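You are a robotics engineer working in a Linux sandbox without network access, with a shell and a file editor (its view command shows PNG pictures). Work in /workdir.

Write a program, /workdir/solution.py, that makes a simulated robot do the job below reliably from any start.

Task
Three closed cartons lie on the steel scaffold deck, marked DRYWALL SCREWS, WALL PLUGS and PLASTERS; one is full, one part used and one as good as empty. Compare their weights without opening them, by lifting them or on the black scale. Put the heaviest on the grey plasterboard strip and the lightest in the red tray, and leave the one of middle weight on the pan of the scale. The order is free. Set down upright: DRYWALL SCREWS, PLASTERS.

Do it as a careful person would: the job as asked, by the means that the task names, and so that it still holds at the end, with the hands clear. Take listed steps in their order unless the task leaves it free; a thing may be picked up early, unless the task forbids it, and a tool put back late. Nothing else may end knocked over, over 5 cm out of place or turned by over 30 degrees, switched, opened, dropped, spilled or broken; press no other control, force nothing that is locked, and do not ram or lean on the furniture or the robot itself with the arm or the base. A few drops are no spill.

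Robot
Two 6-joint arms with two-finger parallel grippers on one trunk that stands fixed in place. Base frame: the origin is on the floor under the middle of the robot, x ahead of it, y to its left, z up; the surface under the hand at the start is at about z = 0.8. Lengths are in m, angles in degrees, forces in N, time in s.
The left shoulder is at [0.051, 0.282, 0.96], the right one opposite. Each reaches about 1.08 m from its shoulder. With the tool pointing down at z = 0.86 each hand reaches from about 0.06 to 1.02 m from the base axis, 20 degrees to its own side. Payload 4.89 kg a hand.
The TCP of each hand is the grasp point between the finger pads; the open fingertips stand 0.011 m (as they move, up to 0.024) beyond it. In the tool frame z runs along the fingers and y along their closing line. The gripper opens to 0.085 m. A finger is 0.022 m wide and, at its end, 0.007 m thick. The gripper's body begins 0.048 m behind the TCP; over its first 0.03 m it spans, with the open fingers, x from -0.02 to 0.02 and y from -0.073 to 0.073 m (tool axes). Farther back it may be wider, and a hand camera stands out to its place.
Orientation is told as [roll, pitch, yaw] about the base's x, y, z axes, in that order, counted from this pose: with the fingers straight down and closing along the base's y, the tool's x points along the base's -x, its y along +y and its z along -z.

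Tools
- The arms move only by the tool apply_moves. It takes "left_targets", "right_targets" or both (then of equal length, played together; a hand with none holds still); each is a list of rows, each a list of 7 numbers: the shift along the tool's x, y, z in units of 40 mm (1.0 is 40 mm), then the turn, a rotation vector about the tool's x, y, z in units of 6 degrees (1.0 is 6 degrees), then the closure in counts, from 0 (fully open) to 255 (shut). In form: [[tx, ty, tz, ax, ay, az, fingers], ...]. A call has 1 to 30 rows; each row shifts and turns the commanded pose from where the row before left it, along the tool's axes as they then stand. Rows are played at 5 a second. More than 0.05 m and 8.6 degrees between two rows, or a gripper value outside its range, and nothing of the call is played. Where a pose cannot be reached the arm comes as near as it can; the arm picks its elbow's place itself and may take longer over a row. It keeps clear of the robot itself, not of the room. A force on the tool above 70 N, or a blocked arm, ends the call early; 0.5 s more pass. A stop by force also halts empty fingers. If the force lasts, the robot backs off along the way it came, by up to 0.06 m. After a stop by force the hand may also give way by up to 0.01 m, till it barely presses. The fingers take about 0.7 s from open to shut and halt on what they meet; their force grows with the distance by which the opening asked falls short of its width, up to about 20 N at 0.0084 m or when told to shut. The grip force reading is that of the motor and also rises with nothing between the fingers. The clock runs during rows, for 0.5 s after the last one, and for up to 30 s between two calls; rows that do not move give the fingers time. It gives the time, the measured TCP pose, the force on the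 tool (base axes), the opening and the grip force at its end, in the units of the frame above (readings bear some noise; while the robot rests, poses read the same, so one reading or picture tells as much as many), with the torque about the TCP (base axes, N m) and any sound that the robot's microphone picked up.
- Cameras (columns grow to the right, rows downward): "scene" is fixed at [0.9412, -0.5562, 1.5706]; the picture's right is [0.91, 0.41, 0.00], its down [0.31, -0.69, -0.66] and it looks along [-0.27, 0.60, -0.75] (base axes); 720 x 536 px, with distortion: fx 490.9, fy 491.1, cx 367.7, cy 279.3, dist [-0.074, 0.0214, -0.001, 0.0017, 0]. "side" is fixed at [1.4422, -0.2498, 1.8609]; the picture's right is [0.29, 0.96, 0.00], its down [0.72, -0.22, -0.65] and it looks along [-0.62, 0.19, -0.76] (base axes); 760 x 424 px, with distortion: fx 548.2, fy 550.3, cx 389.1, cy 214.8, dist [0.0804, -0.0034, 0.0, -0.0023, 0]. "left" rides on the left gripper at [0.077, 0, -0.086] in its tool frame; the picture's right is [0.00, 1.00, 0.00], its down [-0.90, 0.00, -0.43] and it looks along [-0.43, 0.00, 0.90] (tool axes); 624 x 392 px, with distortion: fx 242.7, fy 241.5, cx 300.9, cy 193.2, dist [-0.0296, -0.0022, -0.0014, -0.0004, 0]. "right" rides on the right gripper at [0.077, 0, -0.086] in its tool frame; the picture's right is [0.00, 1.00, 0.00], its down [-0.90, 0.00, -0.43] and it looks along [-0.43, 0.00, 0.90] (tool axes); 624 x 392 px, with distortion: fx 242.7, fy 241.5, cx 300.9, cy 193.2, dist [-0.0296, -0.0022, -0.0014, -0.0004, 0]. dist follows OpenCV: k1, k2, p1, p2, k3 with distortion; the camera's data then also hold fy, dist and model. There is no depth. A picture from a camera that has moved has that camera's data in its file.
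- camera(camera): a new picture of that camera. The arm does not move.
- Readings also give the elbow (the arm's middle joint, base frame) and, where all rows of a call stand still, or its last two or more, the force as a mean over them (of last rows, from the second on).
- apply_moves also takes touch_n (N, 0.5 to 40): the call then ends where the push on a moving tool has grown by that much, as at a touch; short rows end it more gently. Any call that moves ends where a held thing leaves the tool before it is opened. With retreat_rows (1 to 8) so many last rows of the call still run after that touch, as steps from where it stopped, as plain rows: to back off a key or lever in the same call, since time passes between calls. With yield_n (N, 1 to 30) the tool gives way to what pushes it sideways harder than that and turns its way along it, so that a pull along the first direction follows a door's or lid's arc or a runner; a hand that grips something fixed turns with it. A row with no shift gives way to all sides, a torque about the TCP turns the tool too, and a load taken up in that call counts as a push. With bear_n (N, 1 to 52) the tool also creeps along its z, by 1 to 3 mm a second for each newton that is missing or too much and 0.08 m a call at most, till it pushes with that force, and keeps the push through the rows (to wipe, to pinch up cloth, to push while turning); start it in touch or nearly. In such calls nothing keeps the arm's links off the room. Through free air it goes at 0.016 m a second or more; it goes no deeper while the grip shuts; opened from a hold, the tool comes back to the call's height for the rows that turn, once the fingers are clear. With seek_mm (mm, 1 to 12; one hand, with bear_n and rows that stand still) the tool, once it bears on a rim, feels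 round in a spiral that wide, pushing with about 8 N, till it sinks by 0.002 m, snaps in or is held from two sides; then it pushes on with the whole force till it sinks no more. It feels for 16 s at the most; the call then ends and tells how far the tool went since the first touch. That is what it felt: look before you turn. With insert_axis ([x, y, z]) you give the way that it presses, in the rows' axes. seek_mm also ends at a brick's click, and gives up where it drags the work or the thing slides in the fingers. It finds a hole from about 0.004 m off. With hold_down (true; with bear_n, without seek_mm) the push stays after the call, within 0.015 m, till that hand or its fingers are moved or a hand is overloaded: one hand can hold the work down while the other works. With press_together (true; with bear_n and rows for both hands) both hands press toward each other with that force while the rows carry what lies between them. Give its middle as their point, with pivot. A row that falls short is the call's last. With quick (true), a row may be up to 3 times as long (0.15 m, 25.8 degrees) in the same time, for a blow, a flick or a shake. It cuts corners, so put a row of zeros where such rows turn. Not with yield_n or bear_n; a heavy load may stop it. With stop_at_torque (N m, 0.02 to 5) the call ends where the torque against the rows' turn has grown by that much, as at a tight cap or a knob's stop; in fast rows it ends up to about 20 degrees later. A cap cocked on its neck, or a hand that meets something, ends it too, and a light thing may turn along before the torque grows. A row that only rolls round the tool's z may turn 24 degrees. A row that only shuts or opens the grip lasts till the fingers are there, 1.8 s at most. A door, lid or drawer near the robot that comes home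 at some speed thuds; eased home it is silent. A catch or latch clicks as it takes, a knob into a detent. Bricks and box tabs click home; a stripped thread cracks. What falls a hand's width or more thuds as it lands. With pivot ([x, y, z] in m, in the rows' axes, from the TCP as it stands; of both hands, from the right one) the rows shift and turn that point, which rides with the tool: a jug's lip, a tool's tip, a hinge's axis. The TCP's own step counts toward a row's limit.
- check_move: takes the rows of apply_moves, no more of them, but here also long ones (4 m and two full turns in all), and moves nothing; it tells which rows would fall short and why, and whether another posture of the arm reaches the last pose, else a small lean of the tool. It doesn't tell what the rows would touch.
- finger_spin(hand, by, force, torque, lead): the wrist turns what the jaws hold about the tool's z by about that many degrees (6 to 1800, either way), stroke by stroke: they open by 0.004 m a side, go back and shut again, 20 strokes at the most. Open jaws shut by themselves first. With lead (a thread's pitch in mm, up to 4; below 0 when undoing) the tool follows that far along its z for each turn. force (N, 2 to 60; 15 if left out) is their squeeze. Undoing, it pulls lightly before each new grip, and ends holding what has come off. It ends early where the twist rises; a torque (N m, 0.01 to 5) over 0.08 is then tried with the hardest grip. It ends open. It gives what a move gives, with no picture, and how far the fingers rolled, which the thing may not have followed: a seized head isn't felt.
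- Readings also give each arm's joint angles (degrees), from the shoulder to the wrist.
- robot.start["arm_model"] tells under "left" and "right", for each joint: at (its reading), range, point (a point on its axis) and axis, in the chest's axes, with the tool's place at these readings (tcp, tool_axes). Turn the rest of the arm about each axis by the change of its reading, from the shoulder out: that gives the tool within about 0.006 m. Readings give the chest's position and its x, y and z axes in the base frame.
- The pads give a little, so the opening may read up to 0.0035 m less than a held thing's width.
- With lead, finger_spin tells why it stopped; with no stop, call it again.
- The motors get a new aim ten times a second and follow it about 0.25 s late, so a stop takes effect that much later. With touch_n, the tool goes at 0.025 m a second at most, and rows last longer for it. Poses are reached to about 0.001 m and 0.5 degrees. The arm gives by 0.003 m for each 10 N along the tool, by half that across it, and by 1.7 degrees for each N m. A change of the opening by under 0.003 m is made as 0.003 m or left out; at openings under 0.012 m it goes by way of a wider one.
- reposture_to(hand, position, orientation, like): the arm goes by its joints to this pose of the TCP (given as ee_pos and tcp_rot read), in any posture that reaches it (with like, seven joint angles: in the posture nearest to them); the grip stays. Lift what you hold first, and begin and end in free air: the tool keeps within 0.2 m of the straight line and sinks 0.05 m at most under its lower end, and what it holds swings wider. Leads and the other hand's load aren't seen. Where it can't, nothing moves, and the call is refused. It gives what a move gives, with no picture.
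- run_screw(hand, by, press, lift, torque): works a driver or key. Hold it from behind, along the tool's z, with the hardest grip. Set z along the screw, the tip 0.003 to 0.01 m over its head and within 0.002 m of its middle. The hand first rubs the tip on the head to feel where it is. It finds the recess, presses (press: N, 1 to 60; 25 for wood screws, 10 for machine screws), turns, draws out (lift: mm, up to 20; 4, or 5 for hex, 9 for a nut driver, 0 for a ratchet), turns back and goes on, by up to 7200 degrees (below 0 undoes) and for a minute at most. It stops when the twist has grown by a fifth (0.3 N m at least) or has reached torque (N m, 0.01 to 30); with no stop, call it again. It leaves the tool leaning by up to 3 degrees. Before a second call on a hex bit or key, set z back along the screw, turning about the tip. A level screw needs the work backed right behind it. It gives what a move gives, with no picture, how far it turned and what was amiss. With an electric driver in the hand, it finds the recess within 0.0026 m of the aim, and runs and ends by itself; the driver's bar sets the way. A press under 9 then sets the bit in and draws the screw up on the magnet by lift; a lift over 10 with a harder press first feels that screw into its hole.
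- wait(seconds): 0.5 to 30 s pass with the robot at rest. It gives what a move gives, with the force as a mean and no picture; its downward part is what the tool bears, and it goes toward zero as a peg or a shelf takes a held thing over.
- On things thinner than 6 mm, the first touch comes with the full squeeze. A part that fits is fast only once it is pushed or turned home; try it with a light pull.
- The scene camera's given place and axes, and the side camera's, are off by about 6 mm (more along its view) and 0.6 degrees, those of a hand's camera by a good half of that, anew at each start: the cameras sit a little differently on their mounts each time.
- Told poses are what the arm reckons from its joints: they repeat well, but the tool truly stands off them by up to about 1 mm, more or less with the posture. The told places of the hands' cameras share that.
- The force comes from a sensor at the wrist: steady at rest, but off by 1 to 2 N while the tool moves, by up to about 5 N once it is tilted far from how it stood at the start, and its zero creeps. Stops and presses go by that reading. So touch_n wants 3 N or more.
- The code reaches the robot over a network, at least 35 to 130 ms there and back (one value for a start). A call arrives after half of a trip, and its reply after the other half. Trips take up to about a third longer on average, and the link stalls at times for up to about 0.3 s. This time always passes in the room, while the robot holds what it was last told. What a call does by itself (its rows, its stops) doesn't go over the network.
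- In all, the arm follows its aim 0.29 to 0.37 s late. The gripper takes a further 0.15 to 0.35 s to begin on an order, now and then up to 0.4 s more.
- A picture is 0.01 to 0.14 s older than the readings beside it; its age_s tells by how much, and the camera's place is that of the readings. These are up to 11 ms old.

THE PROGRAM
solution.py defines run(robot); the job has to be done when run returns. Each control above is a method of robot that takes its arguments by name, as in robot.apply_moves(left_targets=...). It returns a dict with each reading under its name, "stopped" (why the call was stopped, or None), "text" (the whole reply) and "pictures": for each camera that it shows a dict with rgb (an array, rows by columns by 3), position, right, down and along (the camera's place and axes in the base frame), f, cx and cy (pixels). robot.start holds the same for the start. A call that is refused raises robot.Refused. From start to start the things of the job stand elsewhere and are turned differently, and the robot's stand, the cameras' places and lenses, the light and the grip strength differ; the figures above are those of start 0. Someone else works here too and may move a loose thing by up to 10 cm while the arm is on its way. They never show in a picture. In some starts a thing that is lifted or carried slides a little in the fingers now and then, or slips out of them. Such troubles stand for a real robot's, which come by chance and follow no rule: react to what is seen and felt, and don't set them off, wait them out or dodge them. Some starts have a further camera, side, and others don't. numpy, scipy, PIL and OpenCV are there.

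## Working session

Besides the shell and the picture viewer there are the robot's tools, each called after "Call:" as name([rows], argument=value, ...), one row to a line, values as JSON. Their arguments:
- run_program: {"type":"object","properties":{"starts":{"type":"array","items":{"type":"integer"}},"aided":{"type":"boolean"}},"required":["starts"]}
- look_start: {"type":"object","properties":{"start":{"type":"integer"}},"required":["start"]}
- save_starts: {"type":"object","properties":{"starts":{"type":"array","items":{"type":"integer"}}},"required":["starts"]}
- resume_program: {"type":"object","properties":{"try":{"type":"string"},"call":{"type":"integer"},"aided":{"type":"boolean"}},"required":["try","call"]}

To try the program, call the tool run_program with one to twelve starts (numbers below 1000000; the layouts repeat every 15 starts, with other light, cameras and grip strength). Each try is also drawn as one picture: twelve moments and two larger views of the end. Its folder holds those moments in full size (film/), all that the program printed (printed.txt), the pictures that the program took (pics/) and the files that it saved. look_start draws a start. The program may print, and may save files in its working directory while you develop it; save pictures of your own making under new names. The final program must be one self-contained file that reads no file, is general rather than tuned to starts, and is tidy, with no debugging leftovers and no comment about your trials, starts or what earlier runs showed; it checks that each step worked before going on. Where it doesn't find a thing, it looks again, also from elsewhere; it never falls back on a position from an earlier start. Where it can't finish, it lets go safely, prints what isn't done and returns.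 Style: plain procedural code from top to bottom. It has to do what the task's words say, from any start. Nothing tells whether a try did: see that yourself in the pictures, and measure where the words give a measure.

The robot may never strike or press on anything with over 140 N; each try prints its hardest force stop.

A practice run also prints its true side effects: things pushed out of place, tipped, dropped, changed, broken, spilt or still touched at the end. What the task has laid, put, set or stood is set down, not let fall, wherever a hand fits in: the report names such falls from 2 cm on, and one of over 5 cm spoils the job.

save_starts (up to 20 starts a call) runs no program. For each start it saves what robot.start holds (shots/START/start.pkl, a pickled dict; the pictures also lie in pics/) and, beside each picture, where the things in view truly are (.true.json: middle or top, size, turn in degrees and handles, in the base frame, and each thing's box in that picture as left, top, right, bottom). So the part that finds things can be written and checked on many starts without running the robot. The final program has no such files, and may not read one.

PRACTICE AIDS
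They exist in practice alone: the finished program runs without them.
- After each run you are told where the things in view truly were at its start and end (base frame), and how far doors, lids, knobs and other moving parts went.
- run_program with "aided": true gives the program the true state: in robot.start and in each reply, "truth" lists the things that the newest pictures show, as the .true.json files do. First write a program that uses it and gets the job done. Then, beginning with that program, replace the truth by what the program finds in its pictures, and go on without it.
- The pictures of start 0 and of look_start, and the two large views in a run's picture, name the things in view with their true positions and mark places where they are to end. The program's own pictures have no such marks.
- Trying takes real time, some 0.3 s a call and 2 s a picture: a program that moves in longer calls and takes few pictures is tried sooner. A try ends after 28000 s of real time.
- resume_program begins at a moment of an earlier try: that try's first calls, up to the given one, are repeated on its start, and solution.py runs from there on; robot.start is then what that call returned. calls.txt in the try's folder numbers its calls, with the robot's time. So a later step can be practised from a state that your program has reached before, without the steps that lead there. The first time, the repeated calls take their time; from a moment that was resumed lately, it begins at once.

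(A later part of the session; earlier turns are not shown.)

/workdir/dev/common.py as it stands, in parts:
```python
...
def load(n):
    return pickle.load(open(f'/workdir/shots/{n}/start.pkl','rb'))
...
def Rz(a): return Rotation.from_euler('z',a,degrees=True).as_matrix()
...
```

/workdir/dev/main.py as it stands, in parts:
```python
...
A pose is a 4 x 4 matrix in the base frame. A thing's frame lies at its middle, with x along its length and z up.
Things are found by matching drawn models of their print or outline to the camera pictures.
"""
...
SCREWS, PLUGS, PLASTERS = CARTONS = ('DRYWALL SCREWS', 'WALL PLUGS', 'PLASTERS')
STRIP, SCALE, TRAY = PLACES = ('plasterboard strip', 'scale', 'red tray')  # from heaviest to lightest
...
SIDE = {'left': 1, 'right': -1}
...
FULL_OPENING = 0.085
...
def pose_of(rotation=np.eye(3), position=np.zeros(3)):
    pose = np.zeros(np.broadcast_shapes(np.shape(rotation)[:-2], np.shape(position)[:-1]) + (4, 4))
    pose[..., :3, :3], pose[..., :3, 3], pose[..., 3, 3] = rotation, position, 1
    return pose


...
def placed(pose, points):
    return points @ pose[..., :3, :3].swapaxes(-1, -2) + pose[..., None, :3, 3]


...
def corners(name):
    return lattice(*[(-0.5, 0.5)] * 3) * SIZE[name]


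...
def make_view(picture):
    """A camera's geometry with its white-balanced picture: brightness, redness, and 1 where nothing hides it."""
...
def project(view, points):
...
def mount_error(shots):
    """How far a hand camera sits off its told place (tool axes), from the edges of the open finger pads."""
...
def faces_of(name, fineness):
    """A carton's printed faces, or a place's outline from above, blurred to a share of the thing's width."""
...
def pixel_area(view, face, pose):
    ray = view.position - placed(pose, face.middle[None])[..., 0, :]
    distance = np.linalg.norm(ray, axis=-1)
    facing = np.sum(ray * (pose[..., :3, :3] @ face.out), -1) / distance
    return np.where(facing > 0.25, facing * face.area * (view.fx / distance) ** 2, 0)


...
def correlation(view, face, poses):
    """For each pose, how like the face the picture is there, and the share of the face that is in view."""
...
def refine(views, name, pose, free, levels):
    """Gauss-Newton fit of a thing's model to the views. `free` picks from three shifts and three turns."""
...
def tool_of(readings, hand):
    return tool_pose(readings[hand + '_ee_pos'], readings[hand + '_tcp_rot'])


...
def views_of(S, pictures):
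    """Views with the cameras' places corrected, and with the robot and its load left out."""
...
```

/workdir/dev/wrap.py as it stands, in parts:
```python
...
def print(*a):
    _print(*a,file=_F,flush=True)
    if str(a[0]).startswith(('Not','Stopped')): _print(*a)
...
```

```bash
cd /workdir; cat runs/007_start42/trace.txt | cut -c1-230 | grep -vE "^  [0-9]+ " | head -90; cat dev/common.py
```

```text
SURVEY DRYWAL [-3.2 -0.7  0. ] y-0.5 t0/0 | WALL P [-2.1 -1.1  0. ] y-0.7 t0/0 | PLASTE [-1.3 -1.9  0. ] y-0.3 t0/0 | plaste [-2.6 -0.8 -2. ] y1.6 t0/1 | scale [-1.3  0.1  0. ] y-0.4 t0/0 | red tr [-4.1 -2.1  0. ] y0.1 t0/0 15.5s
NEXT_JOB DRYWALL SCREWS right -> None goal [ 0.6   -0.027  0.84 ] tool [ 0.  0. 33.] cost 0.08 grasp [0.   0.   0.01] room 0.0344 0.0s
LOOK_CLOSELY True DRYWAL [-0.7 -1.4  0. ] y-0.3 t0/0 | WALL P [-0.9 -2.1  0. ] y-0.1 t0/0 | PLASTE [-1.3 -1.9  0. ] y-0.3 t0/0 0.3s
LOOK_CLOSELY True DRYWAL [-0.7 -1.1  0. ] y-0.4 t0/0 | WALL P [-0.9 -2.1  0. ] y-0.1 t0/0 | PLASTE [-1.3 -1.9  0. ] y-0.3 t0/0 0.3s
DRYWALL SCREWS weighs 11.1 N
LOWER 0.0003 0.0s
LOOK_CLOSELY True DRYWAL [-0.5 -0.9  0. ] y-0.4 t0/0 | WALL P [-0.9 -2.1  0. ] y-0.1 t0/0 | PLASTE [-1.3 -1.9  0. ] y-0.3 t0/0 0.3s
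NEXT_JOB WALL PLUGS right -> None goal [ 0.573 -0.204  0.83 ] tool [ 0.  0. 89.] cost 0.22 grasp [0. 0. 0.] room 0.0144 0.0s
LOOK_CLOSELY True WALL P [ 0.3 -3.5  0. ] y-0.7 t0/0 | DRYWAL [-0.5 -0.9  0. ] y-0.4 t0/0 | PLASTE [-1.3 -1.9  0. ] y-0.3 t0/0 0.3s
LOOK_CLOSELY True WALL P [ 0.3 -3.3  0. ] y-0.7 t0/0 | DRYWAL [-0.5 -0.9  0. ] y-0.4 t0/0 | PLASTE [-1.3 -1.9  0. ] y-0.3 t0/0 0.3s
WALL PLUGS weighs 4.9 N
LOWER 0.0006 0.0s
LOOK_CLOSELY True WALL P [ 0.6 -3.1  0. ] y-0.9 t0/0 | DRYWAL [-0.5 -0.9  0. ] y-0.4 t0/0 | PLASTE [-1.3 -1.9  0. ] y-0.3 t0/0 0.3s
NEXT_JOB PLASTERS left -> None goal [0.824 0.137 0.83 ] tool [  0.   0. -83.] cost 0.41 grasp [0. 0. 0.] room 0.0104 0.0s
LOOK_CLOSELY True PLASTE [ 0.4 -1.4  0. ] y-0.3 t0/0 | DRYWAL [-0.5 -0.9  0. ] y-0.4 t0/0 | WALL P [ 0.6 -3.1  0. ] y-0.9 t0/0 0.3s
LOOK_CLOSELY True PLASTE [ 0.7 -1.5  0. ] y-0.3 t0/0 | DRYWAL [-0.5 -0.9  0. ] y-0.4 t0/0 | WALL P [ 0.6 -3.1  0. ] y-0.9 t0/0 0.3s
PLASTERS weighs 0.8 N
LOWER 0.0003 0.0s
LOOK_CLOSELY True PLASTE [ 0.5 -1.7  0. ] y-0.8 t0/0 | DRYWAL [-0.5 -0.9  0. ] y-0.4 t0/0 | WALL P [ 0.6 -3.1  0. ] y-0.9 t0/0 0.3s
NEXT_JOB DRYWALL SCREWS right -> plasterboard strip goal [ 0.87  -0.073  0.856] tool [ 0.  0. 60.] cost 0.64 grasp [0.   0.   0.01] room 0.0344 0.1s
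LOOK_CLOSELY True DRYWAL [-0.5 -1.2  0. ] y-0.4 t0/0 | WALL P [ 0.6 -3.1  0. ] y-0.9 t0/0 | PLASTE [ 0.5 -1.7  0. ] y-0.8 t0/0 0.3s
LOOK_CLOSELY True DRYWAL [-0.3 -0.7  0. ] y-0.4 t0/0 | WALL P [ 0.6 -3.1  0. ] y-0.9 t0/0 | PLASTE [ 0.5 -1.7  0. ] y-0.8 t0/0 0.3s
UPDATE_PLACES False plaste [-2.6 -0.8 -2. ] y1.6 t0/1 0.2s
LOWER 0.0070 0.0s
LOOK_CLOSELY True DRYWAL [-0.6 -2.   0. ] y0.0 t0/1 | WALL P [ 0.6 -3.1  0. ] y-0.9 t0/0 | PLASTE [ 0.5 -1.7  0. ] y-0.8 t0/0 0.3s
NEXT_JOB WALL PLUGS left -> scale goal [0.669 0.238 0.848] tool [ 0.  0. 90.] cost 0.88 grasp [0. 0. 0.] room 0.0144 0.1s
LOOK_CLOSELY True WALL P [ 0.6 -0.1  0. ] y-1.0 t0/0 | DRYWAL [-0.6 -2.   0. ] y0.0 t0/1 | PLASTE [ 0.5 -1.7  0. ] y-0.8 t0/0 0.2s
LOOK_CLOSELY True WALL P [0.6 0.4 0. ] y-1.1 t0/0 | DRYWAL [-0.6 -2.   0. ] y0.0 t0/1 | PLASTE [ 0.5 -1.7  0. ] y-0.8 t0/0 0.3s
PUT_DOWN False 0.0s
SURVEY DRYWAL [-3.  0.  0.] y1.3 t0/1 | WALL P [-1.8 -1.3  0. ] y-0.2 t0/0 | PLASTE [-1.3 -1.7  0. ] y-0.9 t0/0 | plaste [-2.6 -0.8 -2. ] y1.6 t0/1 | scale [-1.3  0.1  0. ] y-0.4 t0/0 | red tr [-4.1 -2.1  0. ] y0.1 t0/0 16.0s
NEXT_JOB WALL PLUGS left -> scale goal [0.669 0.238 0.848] tool [ 0.  0. 90.] cost 0.51 grasp [0. 0. 0.] room 0.0144 0.1s
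LOOK_CLOSELY True WALL P [ 0.3 -0.6  0. ] y-0.5 t0/0 | DRYWAL [-3.  0.  0.] y1.3 t0/1 | PLASTE [-1.3 -1.7  0. ] y-0.9 t0/0 0.3s
LOOK_CLOSELY True WALL P [ 0.1 -0.3  0. ] y-0.5 t0/0 | DRYWAL [-3.  0.  0.] y1.3 t0/1 | PLASTE [-1.3 -1.7  0. ] y-0.9 t0/0 0.3s
UPDATE_PLACES False scale [-1.3  0.1  0. ] y-0.4 t0/0 0.3s
LOWER 0.0005 0.0s
LOOK_CLOSELY True WALL P [0.3 0.3 0. ] y-0.6 t0/0 | DRYWAL [-3.  0.  0.] y1.3 t0/1 | PLASTE [ 0.2 -1.5  0. ] y-0.4 t0/0 0.5s
NEXT_JOB PLASTERS right -> red tray goal [ 0.823 -0.35   0.835] tool [  0.  30. -91.] cost 5.32 grasp [0.    0.    0.008] room 0.0154 0.1s
LOOK_CLOSELY True PLASTE [1.7 0.1 0. ] y-0.5 t0/0 | DRYWAL [-3.  0.  0.] y1.3 t0/1 | WALL P [0.3 1.8 0. ] y-0.1 t0/0 0.6s
LOOK_CLOSELY True PLASTE [ 2.1 -0.6 -0. ] y-0.5 t0/0 | DRYWAL [-3.  0.  0.] y1.3 t0/1 | WALL P [0.3 1.7 0. ] y0.1 t0/0 0.8s
PUT_DOWN False 0.0s
SURVEY DRYWAL [-3.1 -1.5  0. ] y0.4 t0/1 | WALL P [0.4 2.2 0. ] y-0.2 t0/0 | PLASTE [1.8 1.3 0. ] y-0.2 t0/0 | plaste [-2.6 -0.8 -2. ] y1.6 t0/1 | scale [-1.3  0.1  0. ] y-0.4 t0/0 | red tr [-4.1 -2.1  0. ] y0.1 t0/0 29.5s
NEXT_JOB PLASTERS right -> red tray goal [ 0.823 -0.35   0.835] tool [  0.  30. -91.] cost 5.12 grasp [0.    0.    0.008] room 0.0154 0.1s
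LOOK_CLOSELY True PLASTE [-6.2  1.5 -1.3] y-0.5 t16/0 | DRYWAL [-3.1 -1.5  0. ] y0.4 t0/1 | WALL P [0.4 1.8 0. ] y-0.1 t0/0 0.6s
APPROACH False 0.6s
NEXT_JOB PLASTERS left -> None goal [0.792 0.07  0.83 ] tool [  0.   0. -90.] cost 1.77 grasp [0.016 0.    0.008] room 0.0084 0.2s
LOOK_CLOSELY True PLASTE [ 0.3 -1.2  0. ] y-0.6 t0/0 | DRYWAL [-3.1 -1.5  0. ] y0.4 t0/1 | WALL P [ 0.8 -0.2  0. ] y-0.3 t0/0 0.8s
APPROACH False 0.9s
NEXT_JOB PLASTERS right -> red tray goal [ 0.823 -0.35   0.835] tool [  0.  30. -91.] cost 5.32 grasp [0.    0.    0.008] room 0.0154 0.1s
LOOK_CLOSELY True PLASTE [-4.3 -0.3 -3.9] y-0.2 t13/0 | DRYWAL [-3.1 -1.5  0. ] y0.4 t0/1 | WALL P [0.7 1.7 0. ] y-0.1 t0/0 0.5s
APPROACH False 0.6s
NEXT_JOB PLASTERS left -> None goal [0.792 0.07  0.83 ] tool [  0.   0. -90.] cost 1.22 grasp [0.    0.    0.008] room 0.0069 0.2s
LOOK_CLOSELY True PLASTE [ 0.8 -0.9  0. ] y-0.5 t0/0 | DRYWAL [-3.1 -1.5  0. ] y0.4 t0/1 | WALL P [0.9 0.7 0. ] y-0.1 t0/0 1.0s
APPROACH False 1.0s
NEXT_JOB PLASTERS right -> red tray goal [ 0.823 -0.35   0.835] tool [  0.  30. -91.] cost 5.32 grasp [0.    0.    0.008] room 0.0154 0.1s
LOOK_CLOSELY True PLASTE [-4.5 -0.1 -3.6] y-0.3 t13/0 | DRYWAL [-3.1 -1.5  0. ] y0.4 t0/1 | WALL P [0.6 1.9 0. ] y-0.1 t0/0 0.5s
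APPROACH False 0.5s
NEXT_JOB PLASTERS left -> None goal [0.792 0.07  0.83 ] tool [  0.   0. -90.] cost 1.15 grasp [0.    0.    0.008] room 0.0072 0.2s
LOOK_CLOSELY True PLASTE [ 0.7 -1.2  0. ] y-0.5 t0/0 | DRYWAL [-3.1 -1.5  0. ] y0.4 t0/1 | WALL P [0.7 0.7 0. ] y-0.2 t0/0 0.8s
APPROACH False 0.9s
NEXT_JOB PLASTERS right -> red tray goal [ 0.823 -0.35   0.835] tool [  0.  30. -91.] cost 5.32 grasp [0.    0.    0.008] room 0.0154 0.1s
LOOK_CLOSELY True PLASTE [-4.9  0.7 -1.9] y-0.3 t15/0 | DRYWAL [-3.1 -1.5  0. ] y0.4 t0/1 | WALL P [0.8 1.9 0. ] y-0.1 t0/0 0.5s
APPROACH False 0.5s
NEXT_JOB PLASTERS left -> None goal [0.792 0.07  0.83 ] tool [  0.   0. -90.] cost 1.01 grasp [0.    0.    0.008] room 0.0078 0.2s
LOOK_CLOSELY True PLASTE [ 0.6 -1.   0. ] y-0.6 t0/0 | DRYWAL [-3.1 -1.5  0. ] y0.4 t0/1 | WALL P [ 0.8  0.  -0. ] y-0.2 t0/0 0.8s
APPROACH False 0.8s
NEXT_JOB PLASTERS right -> red tray goal [ 0.823 -0.35   0.835] tool [  0.  30. -91.] cost 5.32 grasp [0.    0.    0.008] room 0.0154 0.1s
LOOK_CLOSELY True PLASTE [-5.6 -0.  -2. ] y-0.4 t15/0 | DRYWAL [-3.1 -1.5  0. ] y0.4 t0/1 | WALL P [ 0.2  1.6 -0. ] y-0.1 t0/0 0.5s
APPROACH False 0.5s
NEXT_JOB PLASTERS left -> None goal [0.792 0.07  0.83 ] tool [  0.   0. -90.] cost 1.06 grasp [0.    0.    0.008] room 0.0076 0.2s
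LOOK_CLOSELY True PLASTE [ 0.6 -1.  -0. ] y-0.6 t0/0 | DRYWAL [-3.1 -1.5  0. ] y0.4 t0/1 | WALL P [ 0.9 -0.  -0. ] y-0.2 t0/0 1.0s
APPROACH False 1.0s
NEXT_JOB PLASTERS right -> red tray goal [ 0.823 -0.35   0.835] tool [  0.  30. -91.] cost 5.32 grasp [0.    0.    0.008] room 0.0154 0.1s
LOOK_CLOSELY True PLASTE [-4.7 -0.6 -4.1] y-0.3 t13/0 | DRYWAL [-3.1 -1.5  0. ] y0.4 t0/1 | WALL P [ 0.4  1.9 -0. ] y-0.1 t0/0 0.5s
APPROACH False 0.5s
NEXT_JOB PLASTERS left -> None goal [0.792 0.07  0.83 ] tool [  0.   0. -90.] cost 1.35 grasp [0.    0.    0.008] room 0.0064 0.2s
LOOK_CLOSELY True PLASTE [ 0.4 -1.  -0. ] y-0.5 t0/0 | DRYWAL [-3.1 -1.5  0. ] y0.4 t0/1 | WALL P [ 0.7  0.3 -0. ] y-0.4 t0/0 0.7s
APPROACH False 0.7s
NEXT_JOB PLASTERS right -> red tray goal [ 0.823 -0.35   0.835] tool [  0.  30. -91.] cost 5.32 grasp [0.    0.    0.008] room 0.0154 0.1s
LOOK_CLOSELY True PLASTE [-6.4  1.4 -0. ] y-0.6 t17/0 | DRYWAL [-3.1 -1.5  0. ] y0.4 t0/1 | WALL P [ 0.7  1.4 -0. ] y-0.1 t0/0 0.5s
APPROACH False 0.5s
NEXT_JOB PLASTERS left -> None goal [0.792 0.07  0.83 ] tool [  0. -15. -90.] cost 2.23 grasp [0.    0.    0.008] room 0.0070 0.2s
LOOK_CLOSELY True PLASTE [ 0.6 -1.2 -0. ] y-0.6 t0/0 | DRYWAL [-1.5  3.7  0. ] y1.1 t0/1 | WALL P [ 0.7  1.4 -0. ] y-0.1 t0/0 0.8s
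APPROACH False 0.8s
NEXT_JOB PLASTERS right -> red tray goal [ 0.823 -0.35   0.835] tool [  0.  30. -91.] cost 5.32 grasp [0.    0.    0.008] room 0.0154 0.1s
LOOK_CLOSELY True PLASTE [-5.9  1.8 -0.5] y-0.4 t16/0 | DRYWAL [-1.5  3.7  0. ] y1.1 t0/1 | WALL P [ 0.6  1.9 -0. ] y-0.1 t0/0 0.5s
APPROACH False 0.6s
NEXT_JOB PLASTERS left -> None goal [0.792 0.07  0.83 ] tool [  0.   0. -90.] cost 1.77 grasp [0.016 0.    0.008] room 0.0092 0.2s
LOOK_CLOSELY True PLASTE [ 0.5 -1.1 -0. ] y-0.5 t0/0 | DRYWAL [-1.5  3.7  0. ] y1.1 t0/1 | WALL P [ 0.8 -0.1 -0. ] y-0.3 t0/0 0.7s
APPROACH False 0.7s
NEXT_JOB PLASTERS right -> red tray goal [ 0.823 -0.35   0.835] tool [  0.  30. -91.] cost 5.32 grasp [0.    0.    0.008] room 0.0154 0.1s
import pickle,json,glob,os,numpy as np,cv2
def load(n):
    return pickle.load(open(f'/workdir/shots/{n}/start.pkl','rb'))
def truth(n):
    T={}
    for f in glob.glob(f'/workdir/shots/{n}/pics/*.true.json'):
        for t in json.load(open(f))['things']:
            T[t['name']]=t
    return T
def project(pic,P):
    d=np.asarray(P,float)-pic['position']
    z=d@np.asarray(pic['along']); x=d@np.asarray(pic['right'])/z; y=d@np.asarray(pic['down'])/z
    k1,k2,p1,p2,k3=pic['dist']; r2=x*x+y*y; g=1+r2*(k1+r2*(k2+r2*k3))
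    return np.stack([pic['cx']+pic['f']*(x*g+2*p1*x*y+p2*(r2+2*x*x)),pic['cy']+pic['fy']*(y*g+p1*(r2+2*y*y)+2*p2*x*y)],-1)
def rect(pic,o,u,v,nu,nv):
    a,b=np.meshgrid(np.arange(nu),np.arange(nv))
    uv=project(pic,np.array(o)+a[...,None]*np.array(u)+b[...,None]*np.array(v)).astype(np.float32)
    return cv2.remap(pic['rgb'],uv[...,0],uv[...,1],cv2.INTER_CUBIC)
def runpic(path):
    p=json.load(open(path[:-4]+'.json'))
    for k in ('position','right','down','along','dist'): p[k]=np.array(p[k])
    p['rgb']=cv2.imread(path)[:,:,::-1].copy()
    return p
from scipy.spatial.transform import Rotation
def Rz(a): return Rotation.from_euler('z',a,degrees=True).as_matrix()
def records(run):
    fs=sorted(glob.glob(run+'/pics/*.png'))
    fs=[f for f in fs if not os.path.basename(f).startswith('000')]
    fs.sort(key=lambda f:int(os.path.basename(f).split('_')[0]))
    L=[json.loads(l) for l in open(run+'/truth.jsonl')]
    assert len(L)==len(fs),(len(L),len(fs))
    for l,f in zip(L,fs):
        assert f.endswith(l['cam']+'.png'); l['file']=f
    return L
```

```bash
cd /workdir/dev; cat > rl.py <<'E'
"""offline access to a run's log"""
import pickle, cv2, numpy as np
from common import Rz
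from main import *
NAME={SCREWS:'drywall screw box',PLUGS:'wall plug box',PLASTERS:'plaster box',STRIP:'plasterboard strip',SCALE:'bench scale',TRAY:'reject tray'}
np.set_printoptions(precision=3,suppress=True,linewidth=200)
def load_log(run):
    L=pickle.load(open(f'/workdir/runs/{run}/log.pkl','rb'))
    for k,kw,r in L:
        for p in r.get('pictures',{}).values():
            if p['rgb'].ndim<3: p['rgb']=cv2.imdecode(p['rgb'],1)
    return L
def truths(L,upto):
    T={}
    for k,kw,r in L[:upto+1]:
        for t in r.get('truth',[]) or []:
            for n,v in NAME.items():
                if t['name']==v: T[n]=t
    return T
def true_things(L,upto):
    return {n:pose_of(Rz(t['yaw']),t['centre']) for n,t in truths(L,upto).items()}
def state(L):
    S=SimpleNamespace(things={},weights={},mounts={},held=None,last_hand='right',unsettled=set(),failed_grasps=[],opening=dict.fromkeys(SIDE,FULL_OPENING))
    for hand in SIDE:
        own=[(r['pictures'][hand],r) for k,kw,r in L[:10] if k in('start','camera') and hand in r['pictures'] and (k=='start' or kw['camera']==hand)]
        S.mounts[hand]=mount_error([(make_view(p),tool_of(r,hand)) for p,r in own])
    return S
def view_at(S,L,i):
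    k,kw,r=L[i]; assert k=='camera',k
    return views_of(S,[(kw['camera'],r['pictures'][kw['camera']],r)])[0]
def tilt(p): return np.degrees(np.arccos(np.clip(p[2,2],-1,1)))
E
cat > t6.py <<'E'
from rl import *
for run,name,idx in (('007_start39',SCREWS,(98,101,103)),('007_start42',PLASTERS,None)):
    L=load_log(run); S=state(L)
    if idx is None:
        idx=[i for i,(k,kw,r) in enumerate(L) if k=='camera' and kw['camera'] in SIDE and r[kw['camera']+'_ee_pos'][2]<0.96][-4:]
    for i in idx:
        v=view_at(S,L,i); T=true_things(L,i); g=T[name]
        flat=refine([v],name,g,(0,1,2,5),(16,32)); lean=refine([v],name,flat,range(6),(16,32)); lean2=refine([v],name,flat,range(6),(32,64))
        for lab,p in (('true',g),('flat',flat),('lean',lean),('lean2',lean2)):
            print(run,i,lab,np.round(1000*(p[:3,3]-g[:3,3]),1),'%.1f'%tilt(p),[('%.3f %.2f %d'%(*(x[0] for x in correlation(v,f,p[None])),pixel_area(v,f,p))) for f in faces_of(name,32)])
        if i==idx[0] or i==idx[1]:
            im=L[i][2]['pictures'][L[i][1]['camera']]['rgb'][:,:,::-1].copy()
            for p,c in ((g,(0,255,0)),(lean,(0,0,255))):
                for q in project(v,placed(p,corners(name))): cv2.circle(im,(int(q[0]),int(q[1])),3,c,-1)
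            im[v.image[...,2]<.5]//=2
            cv2.imwrite(f'/workdir/dev/q_{run[-2:]}_{idx.index(i)}.png',im)
ims=[cv2.imread(f'/workdir/dev/q_{a}_{b}.png') for a in ('39','42') for b in (0,1)]
cv2.imwrite('a.jpg',np.vstack([np.hstack(ims[:2]),np.hstack(ims[2:])]))
E
python3 t6.py; rm q_*
```

```text
Traceback (most recent call last):
  File "/workdir/dev/t6.py", line 3, in <module>
    L=load_log(run); S=state(L)
                       ~~~~~^^^
  File "/workdir/dev/rl.py", line 26, in state
    S.mounts[hand]=mount_error([(make_view(p),tool_of(r,hand)) for p,r in own])
                                              ~~~~~~~^^^^^^^^
  File "/workdir/dev/main.py", line 427, in tool_of
    return tool_pose(readings[hand + '_ee_pos'], readings[hand + '_tcp_rot'])
                     ~~~~~~~~^^^^^^^^^^^^^^^^^^
KeyError: 'left_ee_pos'
rm: cannot remove 'q_*': No such file or directory
```

View /workdir/dev/a.jpg

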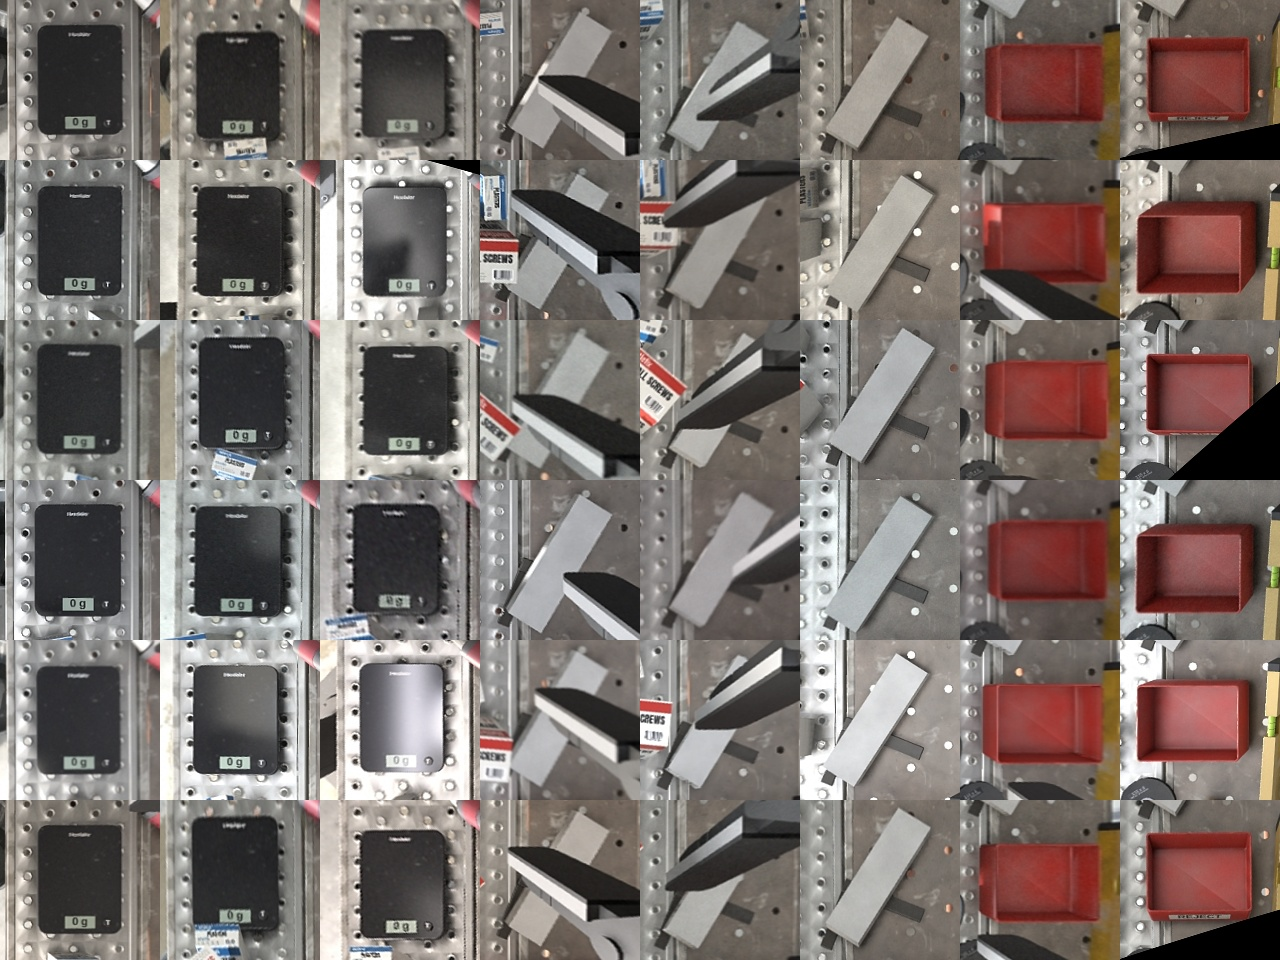

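```bash
cd /workdir/dev; python3 - <<'E'
s=open('rl.py').read()
s=s.replace("""            if p['rgb'].ndim<3: p['rgb']=cv2.imdecode(p['rgb'],1)
""","""            if p['rgb'].ndim<3: p['rgb']=cv2.imdecode(p['rgb'],1)
        if k=='camera': r.update({a:b for a,b in last.items() if a not in r and a not in('truth','pictures')})
        else: last=r
""")
open('rl.py','w').write(s)
E
python3 t6.py; rm q_*
```

```text
007_start39 98 true [0. 0. 0.] 0.0 ['0.866 1.00 19138', '-0.013 1.00 0', '-0.276 1.00 0']
007_start39 98 flat [ 4.   1.2 -5.5] 0.0 ['0.901 1.00 17567', '-0.043 1.00 0', '-0.242 1.00 0']
007_start39 98 lean [-6.5 -7.6 -9.8] 16.4 ['0.888 1.00 13980', '-0.067 1.00 0', '-0.270 1.00 0']
007_start39 98 lean2 [ 3.5  0.  -4.2] 1.7 ['0.902 1.00 17704', '-0.039 1.00 0', '-0.302 1.00 0']
007_start39 101 true [0. 0. 0.] 0.0 ['0.868 1.00 15899', '0.120 1.00 0', '-0.368 1.00 0']
007_start39 101 flat [ 4.4  0.7 -8. ] 0.0 ['0.894 1.00 14417', '-0.042 1.00 0', '-0.270 1.00 0']
007_start39 101 lean [ 5.4 -3.  -7.4] 6.1 ['0.898 1.00 14347', '-0.048 1.00 0', '-0.562 1.00 0']
007_start39 101 lean2 [ 4.1 -1.8 -6.1] 3.8 ['0.897 1.00 14685', '-0.061 1.00 0', '-0.465 1.00 0']
007_start39 103 true [0. 0. 0.] 0.0 ['0.881 1.00 18116', '0.001 1.00 0', '-0.320 1.00 0']
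007_start39 103 flat [ 3.9  1.2 -5.8] 0.0 ['0.909 1.00 16645', '-0.040 1.00 0', '-0.294 1.00 0']
007_start39 103 lean [ -7.2  -8.2 -10.2] 17.6 ['0.892 1.00 13164', '-0.061 1.00 0', '-0.282 1.00 0']
007_start39 103 lean2 [ 3.5 -0.3 -4.4] 2.3 ['0.909 1.00 16795', '-0.040 1.00 0', '-0.380 1.00 0']
007_start42 249 true [0. 0. 0.] 0.0 ['0.799 1.00 5454', '-0.015 1.00 0', '-0.424 1.00 0']
007_start42 249 flat [ 0.3 -4.2 -8.1] 0.0 ['0.919 1.00 4932', '0.002 1.00 0', '-0.204 1.00 0']
007_start42 249 lean [ 1.3 -4.8 -8.1] 2.4 ['0.920 1.00 4973', '-0.223 1.00 0', '0.015 1.00 0']
007_start42 249 lean2 [ 0.6 -4.2 -6.8] 1.0 ['0.918 1.00 5042', '0.017 1.00 0', '-0.208 1.00 0']
007_start42 252 true [0. 0. 0.] 0.0 ['0.579 1.00 4619', '-0.095 1.00 0', '-0.322 1.00 0']
007_start42 252 flat [ 2.4 -0.7 -8.1] 0.0 ['0.901 1.00 4268', '0.001 1.00 0', '-0.422 1.00 0']
007_start42 252 lean [-4.4 -0.2 -3.1] 13.6 ['0.904 1.00 4332', '0.015 1.00 0', '0.034 1.00 0']
007_start42 252 lean2 [-2.1 -0.2 -4.6] 9.1 ['0.903 1.00 4351', '-0.009 1.00 0', '-0.311 1.00 0']
007_start42 255 true [0. 0. 0.] 0.0 ['0.816 1.00 5353', '-0.052 1.00 0', '-0.402 1.00 0']
007_start42 255 flat [ 0.1 -4.4 -8.1] 0.0 ['0.922 1.00 4837', '-0.034 1.00 0', '-0.189 1.00 0']
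007_start42 255 lean [-0.4 -5.5 -8.8] 1.9 ['0.923 1.00 4868', '-0.002 1.00 0', '-0.253 1.00 0']
007_start42 255 lean2 [-0.1 -4.6 -7.1] 1.3 ['0.921 1.00 4935', '0.050 1.00 0', '-0.253 1.00 0']
007_start42 258 true [0. 0. 0.] 0.0 ['0.612 1.00 4754', '-0.124 1.00 0', '-0.380 1.00 0']
007_start42 258 flat [ 2.2 -0.6 -7.4] 0.0 ['0.897 1.00 4419', '0.017 1.00 0', '-0.392 1.00 0']
007_start42 258 lean [-4.5 -0.3 -3. ] 13.4 ['0.902 1.00 4463', '-0.006 1.00 0', '0.044 1.00 0']
007_start42 258 lean2 [-1.7 -0.7 -3.9] 8.0 ['0.898 1.00 4529', '-0.061 1.00 0', '-0.207 1.00 0']
```

View /workdir/dev/a.jpg

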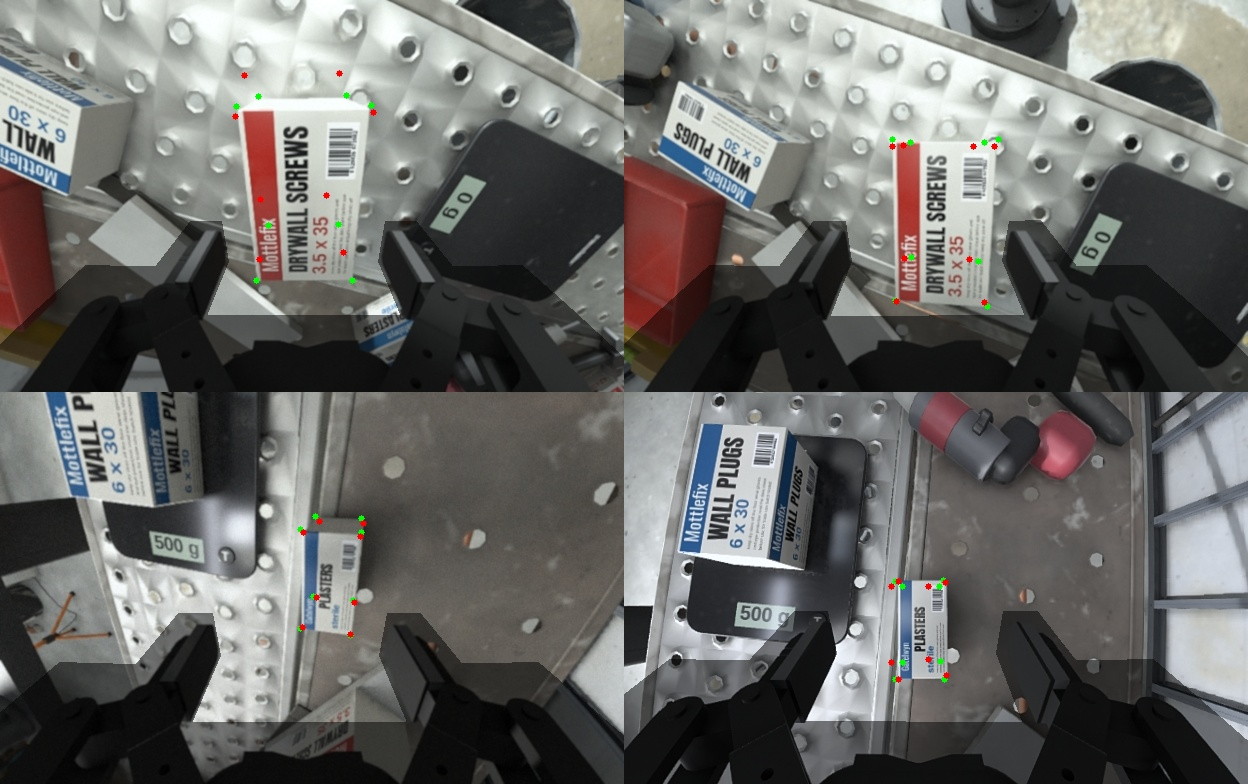

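```bash
cd /workdir; for d in runs/006* runs/007*; do echo == $d; grep -E "left the tool" $d/trace.txt | cut -c1-170; python3 - $d <<'E'
import re,sys
prev=None
for l in open(sys.argv[1]+'/trace.txt'):
    m=re.search(r'held \[(.*?)\] tilt (\S+)',l)
    if not m: prev=None; continue
    v=[float(x) for x in m.group(1).split()]
    if prev and max(abs(a-b) for a,b in zip(v,prev))>2.5 and 'left the tool' not in l: print('  slide',prev,'->',v,m.group(2),l.split()[3])
    prev=v
E
done; python3 - <<'E'
import json
print(json.load(open('/workdir/shots/0/pics/000_scene.true.json'))['things'][:40].__repr__()[:2500])
E
```

```text
== runs/006_start32
== runs/006_start43
== runs/007_start34
== runs/007_start39
  83 148.0 l move<travel<put_down [0.6447, 0.0268, 0.9401] [0.4, 0.2, 16.0] F [0.6, 0.2, -0.8] w 0.0643 0.1 held [ 1.  6. 90.] tilt 0 stopped in row 7 (left hand): the he
== runs/007_start42
  104 192.5 l move<travel<put_down [0.6254, 0.0334, 0.9196] [0.2, -0.1, 88.8] F [-0.6, -0.7, -0.2] w 0.0644 0.1 held [65. 22. 90.] tilt 0 stopped in row 10 (left hand): t
  147 283.2 r move<travel<put_down [0.8275, 0.1392, 0.9389] [0.0, 30.0, -83.5] F [-0.3, 0.6, -0.5] w 0.036 0.1 held [-51.   0.  87.] tilt 0 stopped in row 6 (right hand):
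  slide [-1.0, -1.0, 1.0] -> [-1.0, -0.0, 7.0] 1 move<lower
== runs/007_start46
== runs/007_start47
  slide [3.0, -0.0, -0.0] -> [3.0, 0.0, 7.0] 1 move<travel<put_down
== runs/007_start48
  slide [2.0, -0.0, 1.0] -> [1.0, 0.0, 8.0] 0 move<travel<put_down
[{'name': 'drywall screw box', 'centre': [0.676, -0.043, 0.84], 'size': [0.13, 0.075, 0.08], 'yaw': -178.0, 'tilt': 0, 'foot_top_z': [0.8, 0.88], 'box': [313, 269, 394, 343]}, {'name': 'plasterboard strip', 'centre': [0.873, -0.022, 0.81], 'size': [0.27, 0.075, 0.012], 'yaw': -122.0, 'tilt': 1, 'foot_top_z': [0.8, 0.82], 'box': [384, 298, 524, 395]}, {'name': 'plaster box', 'centre': [0.571, 0.085, 0.83], 'size': [0.08, 0.04, 0.06], 'yaw': 172.0, 'tilt': 0, 'foot_top_z': [0.8, 0.86], 'box': [315, 226, 358, 271]}, {'name': 'reject tray', 'centre': [0.88, -0.29, 0.825], 'size': [0.2, 0.15, 0.05], 'yaw': 0.0, 'tilt': 0, 'foot_top_z': [0.8, 0.85], 'box': [321, 401, 485, 556]}, {'name': 'wall plug box', 'centre': [0.686, -0.217, 0.83], 'size': [0.11, 0.075, 0.06], 'yaw': -90.0, 'tilt': 0, 'foot_top_z': [0.8, 0.86], 'box': [275, 342, 349, 429]}, {'name': 'bench scale pan', 'top': [0.67, 0.288, 0.818], 'size': [0.146, 0.14], 'yaw': 0.0}, {'name': 'grinder wheel', 'centre': [0.685, -0.348, 0.851], 'moves': 'turns', 'axis': [0.92, -0.4, 0.0], 'pivot': [0.685, -0.348, 0.851], 'now': -0.0, 'shut_open': [0.0, 360.0], 'box': [242, 422, 296, 463]}, {'name': 'angle grinder switch', 'centre': [0.594, -0.448, 0.877], 'handles': [[0.597, -0.449, 0.881]], 'moves': 'turns', 'axis': [-0.4, -0.92, 0.0], 'pivot': [0.591, -0.447, 0.87], 'now': -0.0, 'shut_open': [0.0, 60.0], 'box': [168, 466, 181, 479]}, {'name': 'angle grinder', 'centre': [0.596, -0.467, 0.836], 'size': [0.344, 0.106, 0.072], 'yaw': 67.0, 'tilt': 0, 'foot_top_z': [0.799, 0.872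], 'box': [49, 399, 288, 567]}, {'name': 'bench scale', 'centre': [0.67, 0.27, 0.809], 'size': [0.17, 0.22, 0.018], 'yaw': 0.0, 'tilt': 0, 'foot_top_z': [0.8, 0.818], 'box': [362, 181, 461, 256]}, {'name': 'bench scale tare button', 'centre': [0.725, 0.184, 0.819], 'handles': [[0.725, 0.184, 0.821]], 'moves': 'slides', 'axis': [0.0, 0.0, -1.0], 'now': -0.0, 'shut_open': [0.0, 0.002], 'box': [418, 241, 426, 248]}, {'name': 'grinding disc', 'centre': [0.772, -0.477, 0.803], 'size': [0.115, 0.112, 0.006], 'yaw': 30.0, 'tilt': 0, 'foot_top_z': [0.8, 0.806], 'box': [237, 522, 321, 567]}, {'name': 'battery pack', 'centre': [0.536, -0.573, 0.845], 'size': [0.07, 0.1, 0.05], 'yaw': 67.0, 'tilt': 0, 'foot_top_z': [0.82, 0.87], 'box': [46, 495, 133, 563]}, {'name': 'pack A catch', 'centre': [0.516, -0.622, 0.844], 'handles': [[0.514, -0.626, 0.864]], 'moves': 'turns', 'axis': [-0.92, 0.4, 0.0], 'pivot': [0.52, -0.61, 0.85], 'now': -0.0, 'shut_open': grep: runs/006_start32/trace.txt: No such file or directory
Traceback (most recent call last):
  File "<stdin>", line 3, in <module>
FileNotFoundError: [Errno 2] No such file or directory: 'runs/006_start32/trace.txt'
grep: runs/006_start43/trace.txt: No such file or directory
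Traceback (most recent call last):
  File "<stdin>", line 3, in <module>
FileNotFoundError: [Errno 2] No such file or directory: 'runs/006_start43/trace.txt'
```

```bash
cd /workdir/dev; cat > t7.py <<'E'
from rl import *
import collections,os
R=collections.defaultdict(list)
for run in sorted(os.listdir('/workdir/runs')):
    if not run.startswith('007'): continue
    L=load_log(run); S=state(L); n=0
    for i,(k,kw,r) in enumerate(L[:150]):
        if k!='camera' or kw['camera'] not in SIDE or r[kw['camera']+'_grasp_force']>2: continue
        v=view_at(S,L,i); T=true_things(L,i)
        for name in CARTONS:
            g=T[name]; area=sum(pixel_area(v,f,g)*correlation(v,f,g[None])[1][0] for f in faces_of(name,32))
            if area<1000: continue
            p=refine([v],name,g,(0,1,2,5),(16,32,64) if area>4000 else (16,32))
            ray=g[:3,3]-v.position; d=np.linalg.norm(ray)
            if np.hypot(*ray[:2])>.2: continue
            R[name,run[-2:],kw['camera'],d<.25].append(((p[2,3]-g[2,3])*1000,(p[2,3]-g[2,3])/d*100))
for k in sorted(R): print(k[0][:6],*k[1:],len(R[k]),np.round(np.median(R[k],0),1),np.round(np.min(R[k],0),1),np.round(np.max(R[k],0),1))
E
python3 t7.py
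```

```text
DRYWAL 34 right False 2 [-6.  -1.4] [-8.3 -1.9] [-3.7 -0.9]
DRYWAL 34 right True 8 [-2.4 -1.3] [-3.9 -2.2] [0.6 0.2]
DRYWAL 39 left False 4 [-6.3 -1.5] [-8.  -1.9] [-4.5 -1.1]
DRYWAL 39 left True 11 [-4.7 -2.4] [-6.3 -2.8] [-4.4 -2.2]
DRYWAL 39 right True 4 [-4.7 -2.5] [-4.9 -2.7] [-3.8 -1.5]
DRYWAL 42 right True 6 [-2.  -1.1] [-2.8 -1.5] [-1.7 -1. ]
DRYWAL 46 right True 1 [-1.9 -0.8] [-1.9 -0.8] [-1.9 -0.8]
DRYWAL 47 right True 7 [-3.  -1.6] [-3.1 -1.8] [-2.2 -1. ]
DRYWAL 48 right True 9 [-2.5 -1.4] [-4.4 -2.3] [0.1 0. ]
PLASTE 34 left False 1 [-13.2  -3.2] [-13.2  -3.2] [-13.2  -3.2]
PLASTE 34 left True 5 [-6.2 -3.4] [-13.4  -5.5] [-5.6 -3. ]
PLASTE 34 right True 3 [-4.7 -2.6] [-5.4 -2.8] [-3.6 -2.3]
PLASTE 39 left False 5 [-12.9  -3.3] [-13.1  -3.3] [-12.5  -3.2]
PLASTE 39 left True 3 [-4.8 -2.5] [-5.  -2.7] [-4.3 -2.5]
PLASTE 42 left False 2 [-19.2  -4.8] [-20.1  -5. ] [-18.4  -4.6]
PLASTE 42 left True 4 [-4.3 -2.6] [-5.9 -3.1] [-1.9 -0.8]
PLASTE 42 right True 2 [-4.1 -2. ] [-5.1 -2.2] [-3.2 -1.9]
PLASTE 46 left False 2 [-9.7 -2.2] [-10.7  -2.5] [-8.7 -2. ]
PLASTE 46 right True 4 [-3.1 -1.8] [-3.8 -1.9] [-2.9 -1.4]
PLASTE 47 left False 1 [-10.3  -2.5] [-10.3  -2.5] [-10.3  -2.5]
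PLASTE 47 right False 1 [-11.1  -2.9] [-11.1  -2.9] [-11.1  -2.9]
PLASTE 47 right True 10 [-3.6 -1.9] [-5.  -2.7] [-2.4 -1.2]
PLASTE 48 left False 1 [-17.4  -4.5] [-17.4  -4.5] [-17.4  -4.5]
PLASTE 48 right False 4 [-1.7 -0.7] [-11.6  -2.9] [-0.3 -0.1]
PLASTE 48 right True 6 [-4.5 -2.4] [-5.8 -2.9] [-2.8 -1.7]
WALL P 34 left False 2 [-10.3  -2.6] [-12.1  -2.8] [-8.5 -2.4]
WALL P 34 left True 3 [-4.8 -2.5] [-5.4 -3.2] [-4.3 -2.4]
WALL P 34 right False 1 [-7.5 -1.8] [-7.5 -1.8] [-7.5 -1.8]
WALL P 34 right True 8 [-2.9 -1.5] [-3.6 -1.8] [-2.7 -1.4]
WALL P 39 right False 10 [-8.7 -2.1] [-10.6  -2.4] [-4.9 -1.3]
WALL P 39 right True 3 [-3.3 -1.8] [-3.6 -1.9] [-3.  -1.7]
WALL P 42 left True 5 [-3.7 -2. ] [-4.1 -2.4] [-3.  -1.8]
WALL P 42 right False 2 [-4.1 -1. ] [-8.2 -2. ] [-0.1 -0. ]
WALL P 42 right True 9 [-1.3 -0.8] [-4.1 -1.8] [1.5 0.7]
WALL P 46 right False 3 [-4.9 -1.5] [-6.1 -1.9] [-4.8 -1.2]
WALL P 47 left False 1 [-9.2 -2.2] [-9.2 -2.2] [-9.2 -2.2]
WALL P 47 left True 3 [-2.7 -1.3] [-2.9 -1.7] [-1.6 -1. ]
WALL P 47 right False 1 [-6.8 -1.6] [-6.8 -1.6] [-6.8 -1.6]
WALL P 47 right True 3 [-0.5 -0.3] [-1.3 -0.6] [-0.4 -0.3]
WALL P 48 left False 2 [-10.4  -2.6] [-13.1  -3.4] [-7.6 -1.8]
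WALL P 48 left True 3 [-3.8 -2.3] [-4.7 -2.4] [-3.7 -2.2]
WALL P 48 right False 1 [-3.9 -0.9] [-3.9 -0.9] [-3.9 -0.9]
WALL P 48 right True 10 [-2.9 -1.6] [-9.2 -4.3] [1.7 0.8]
```

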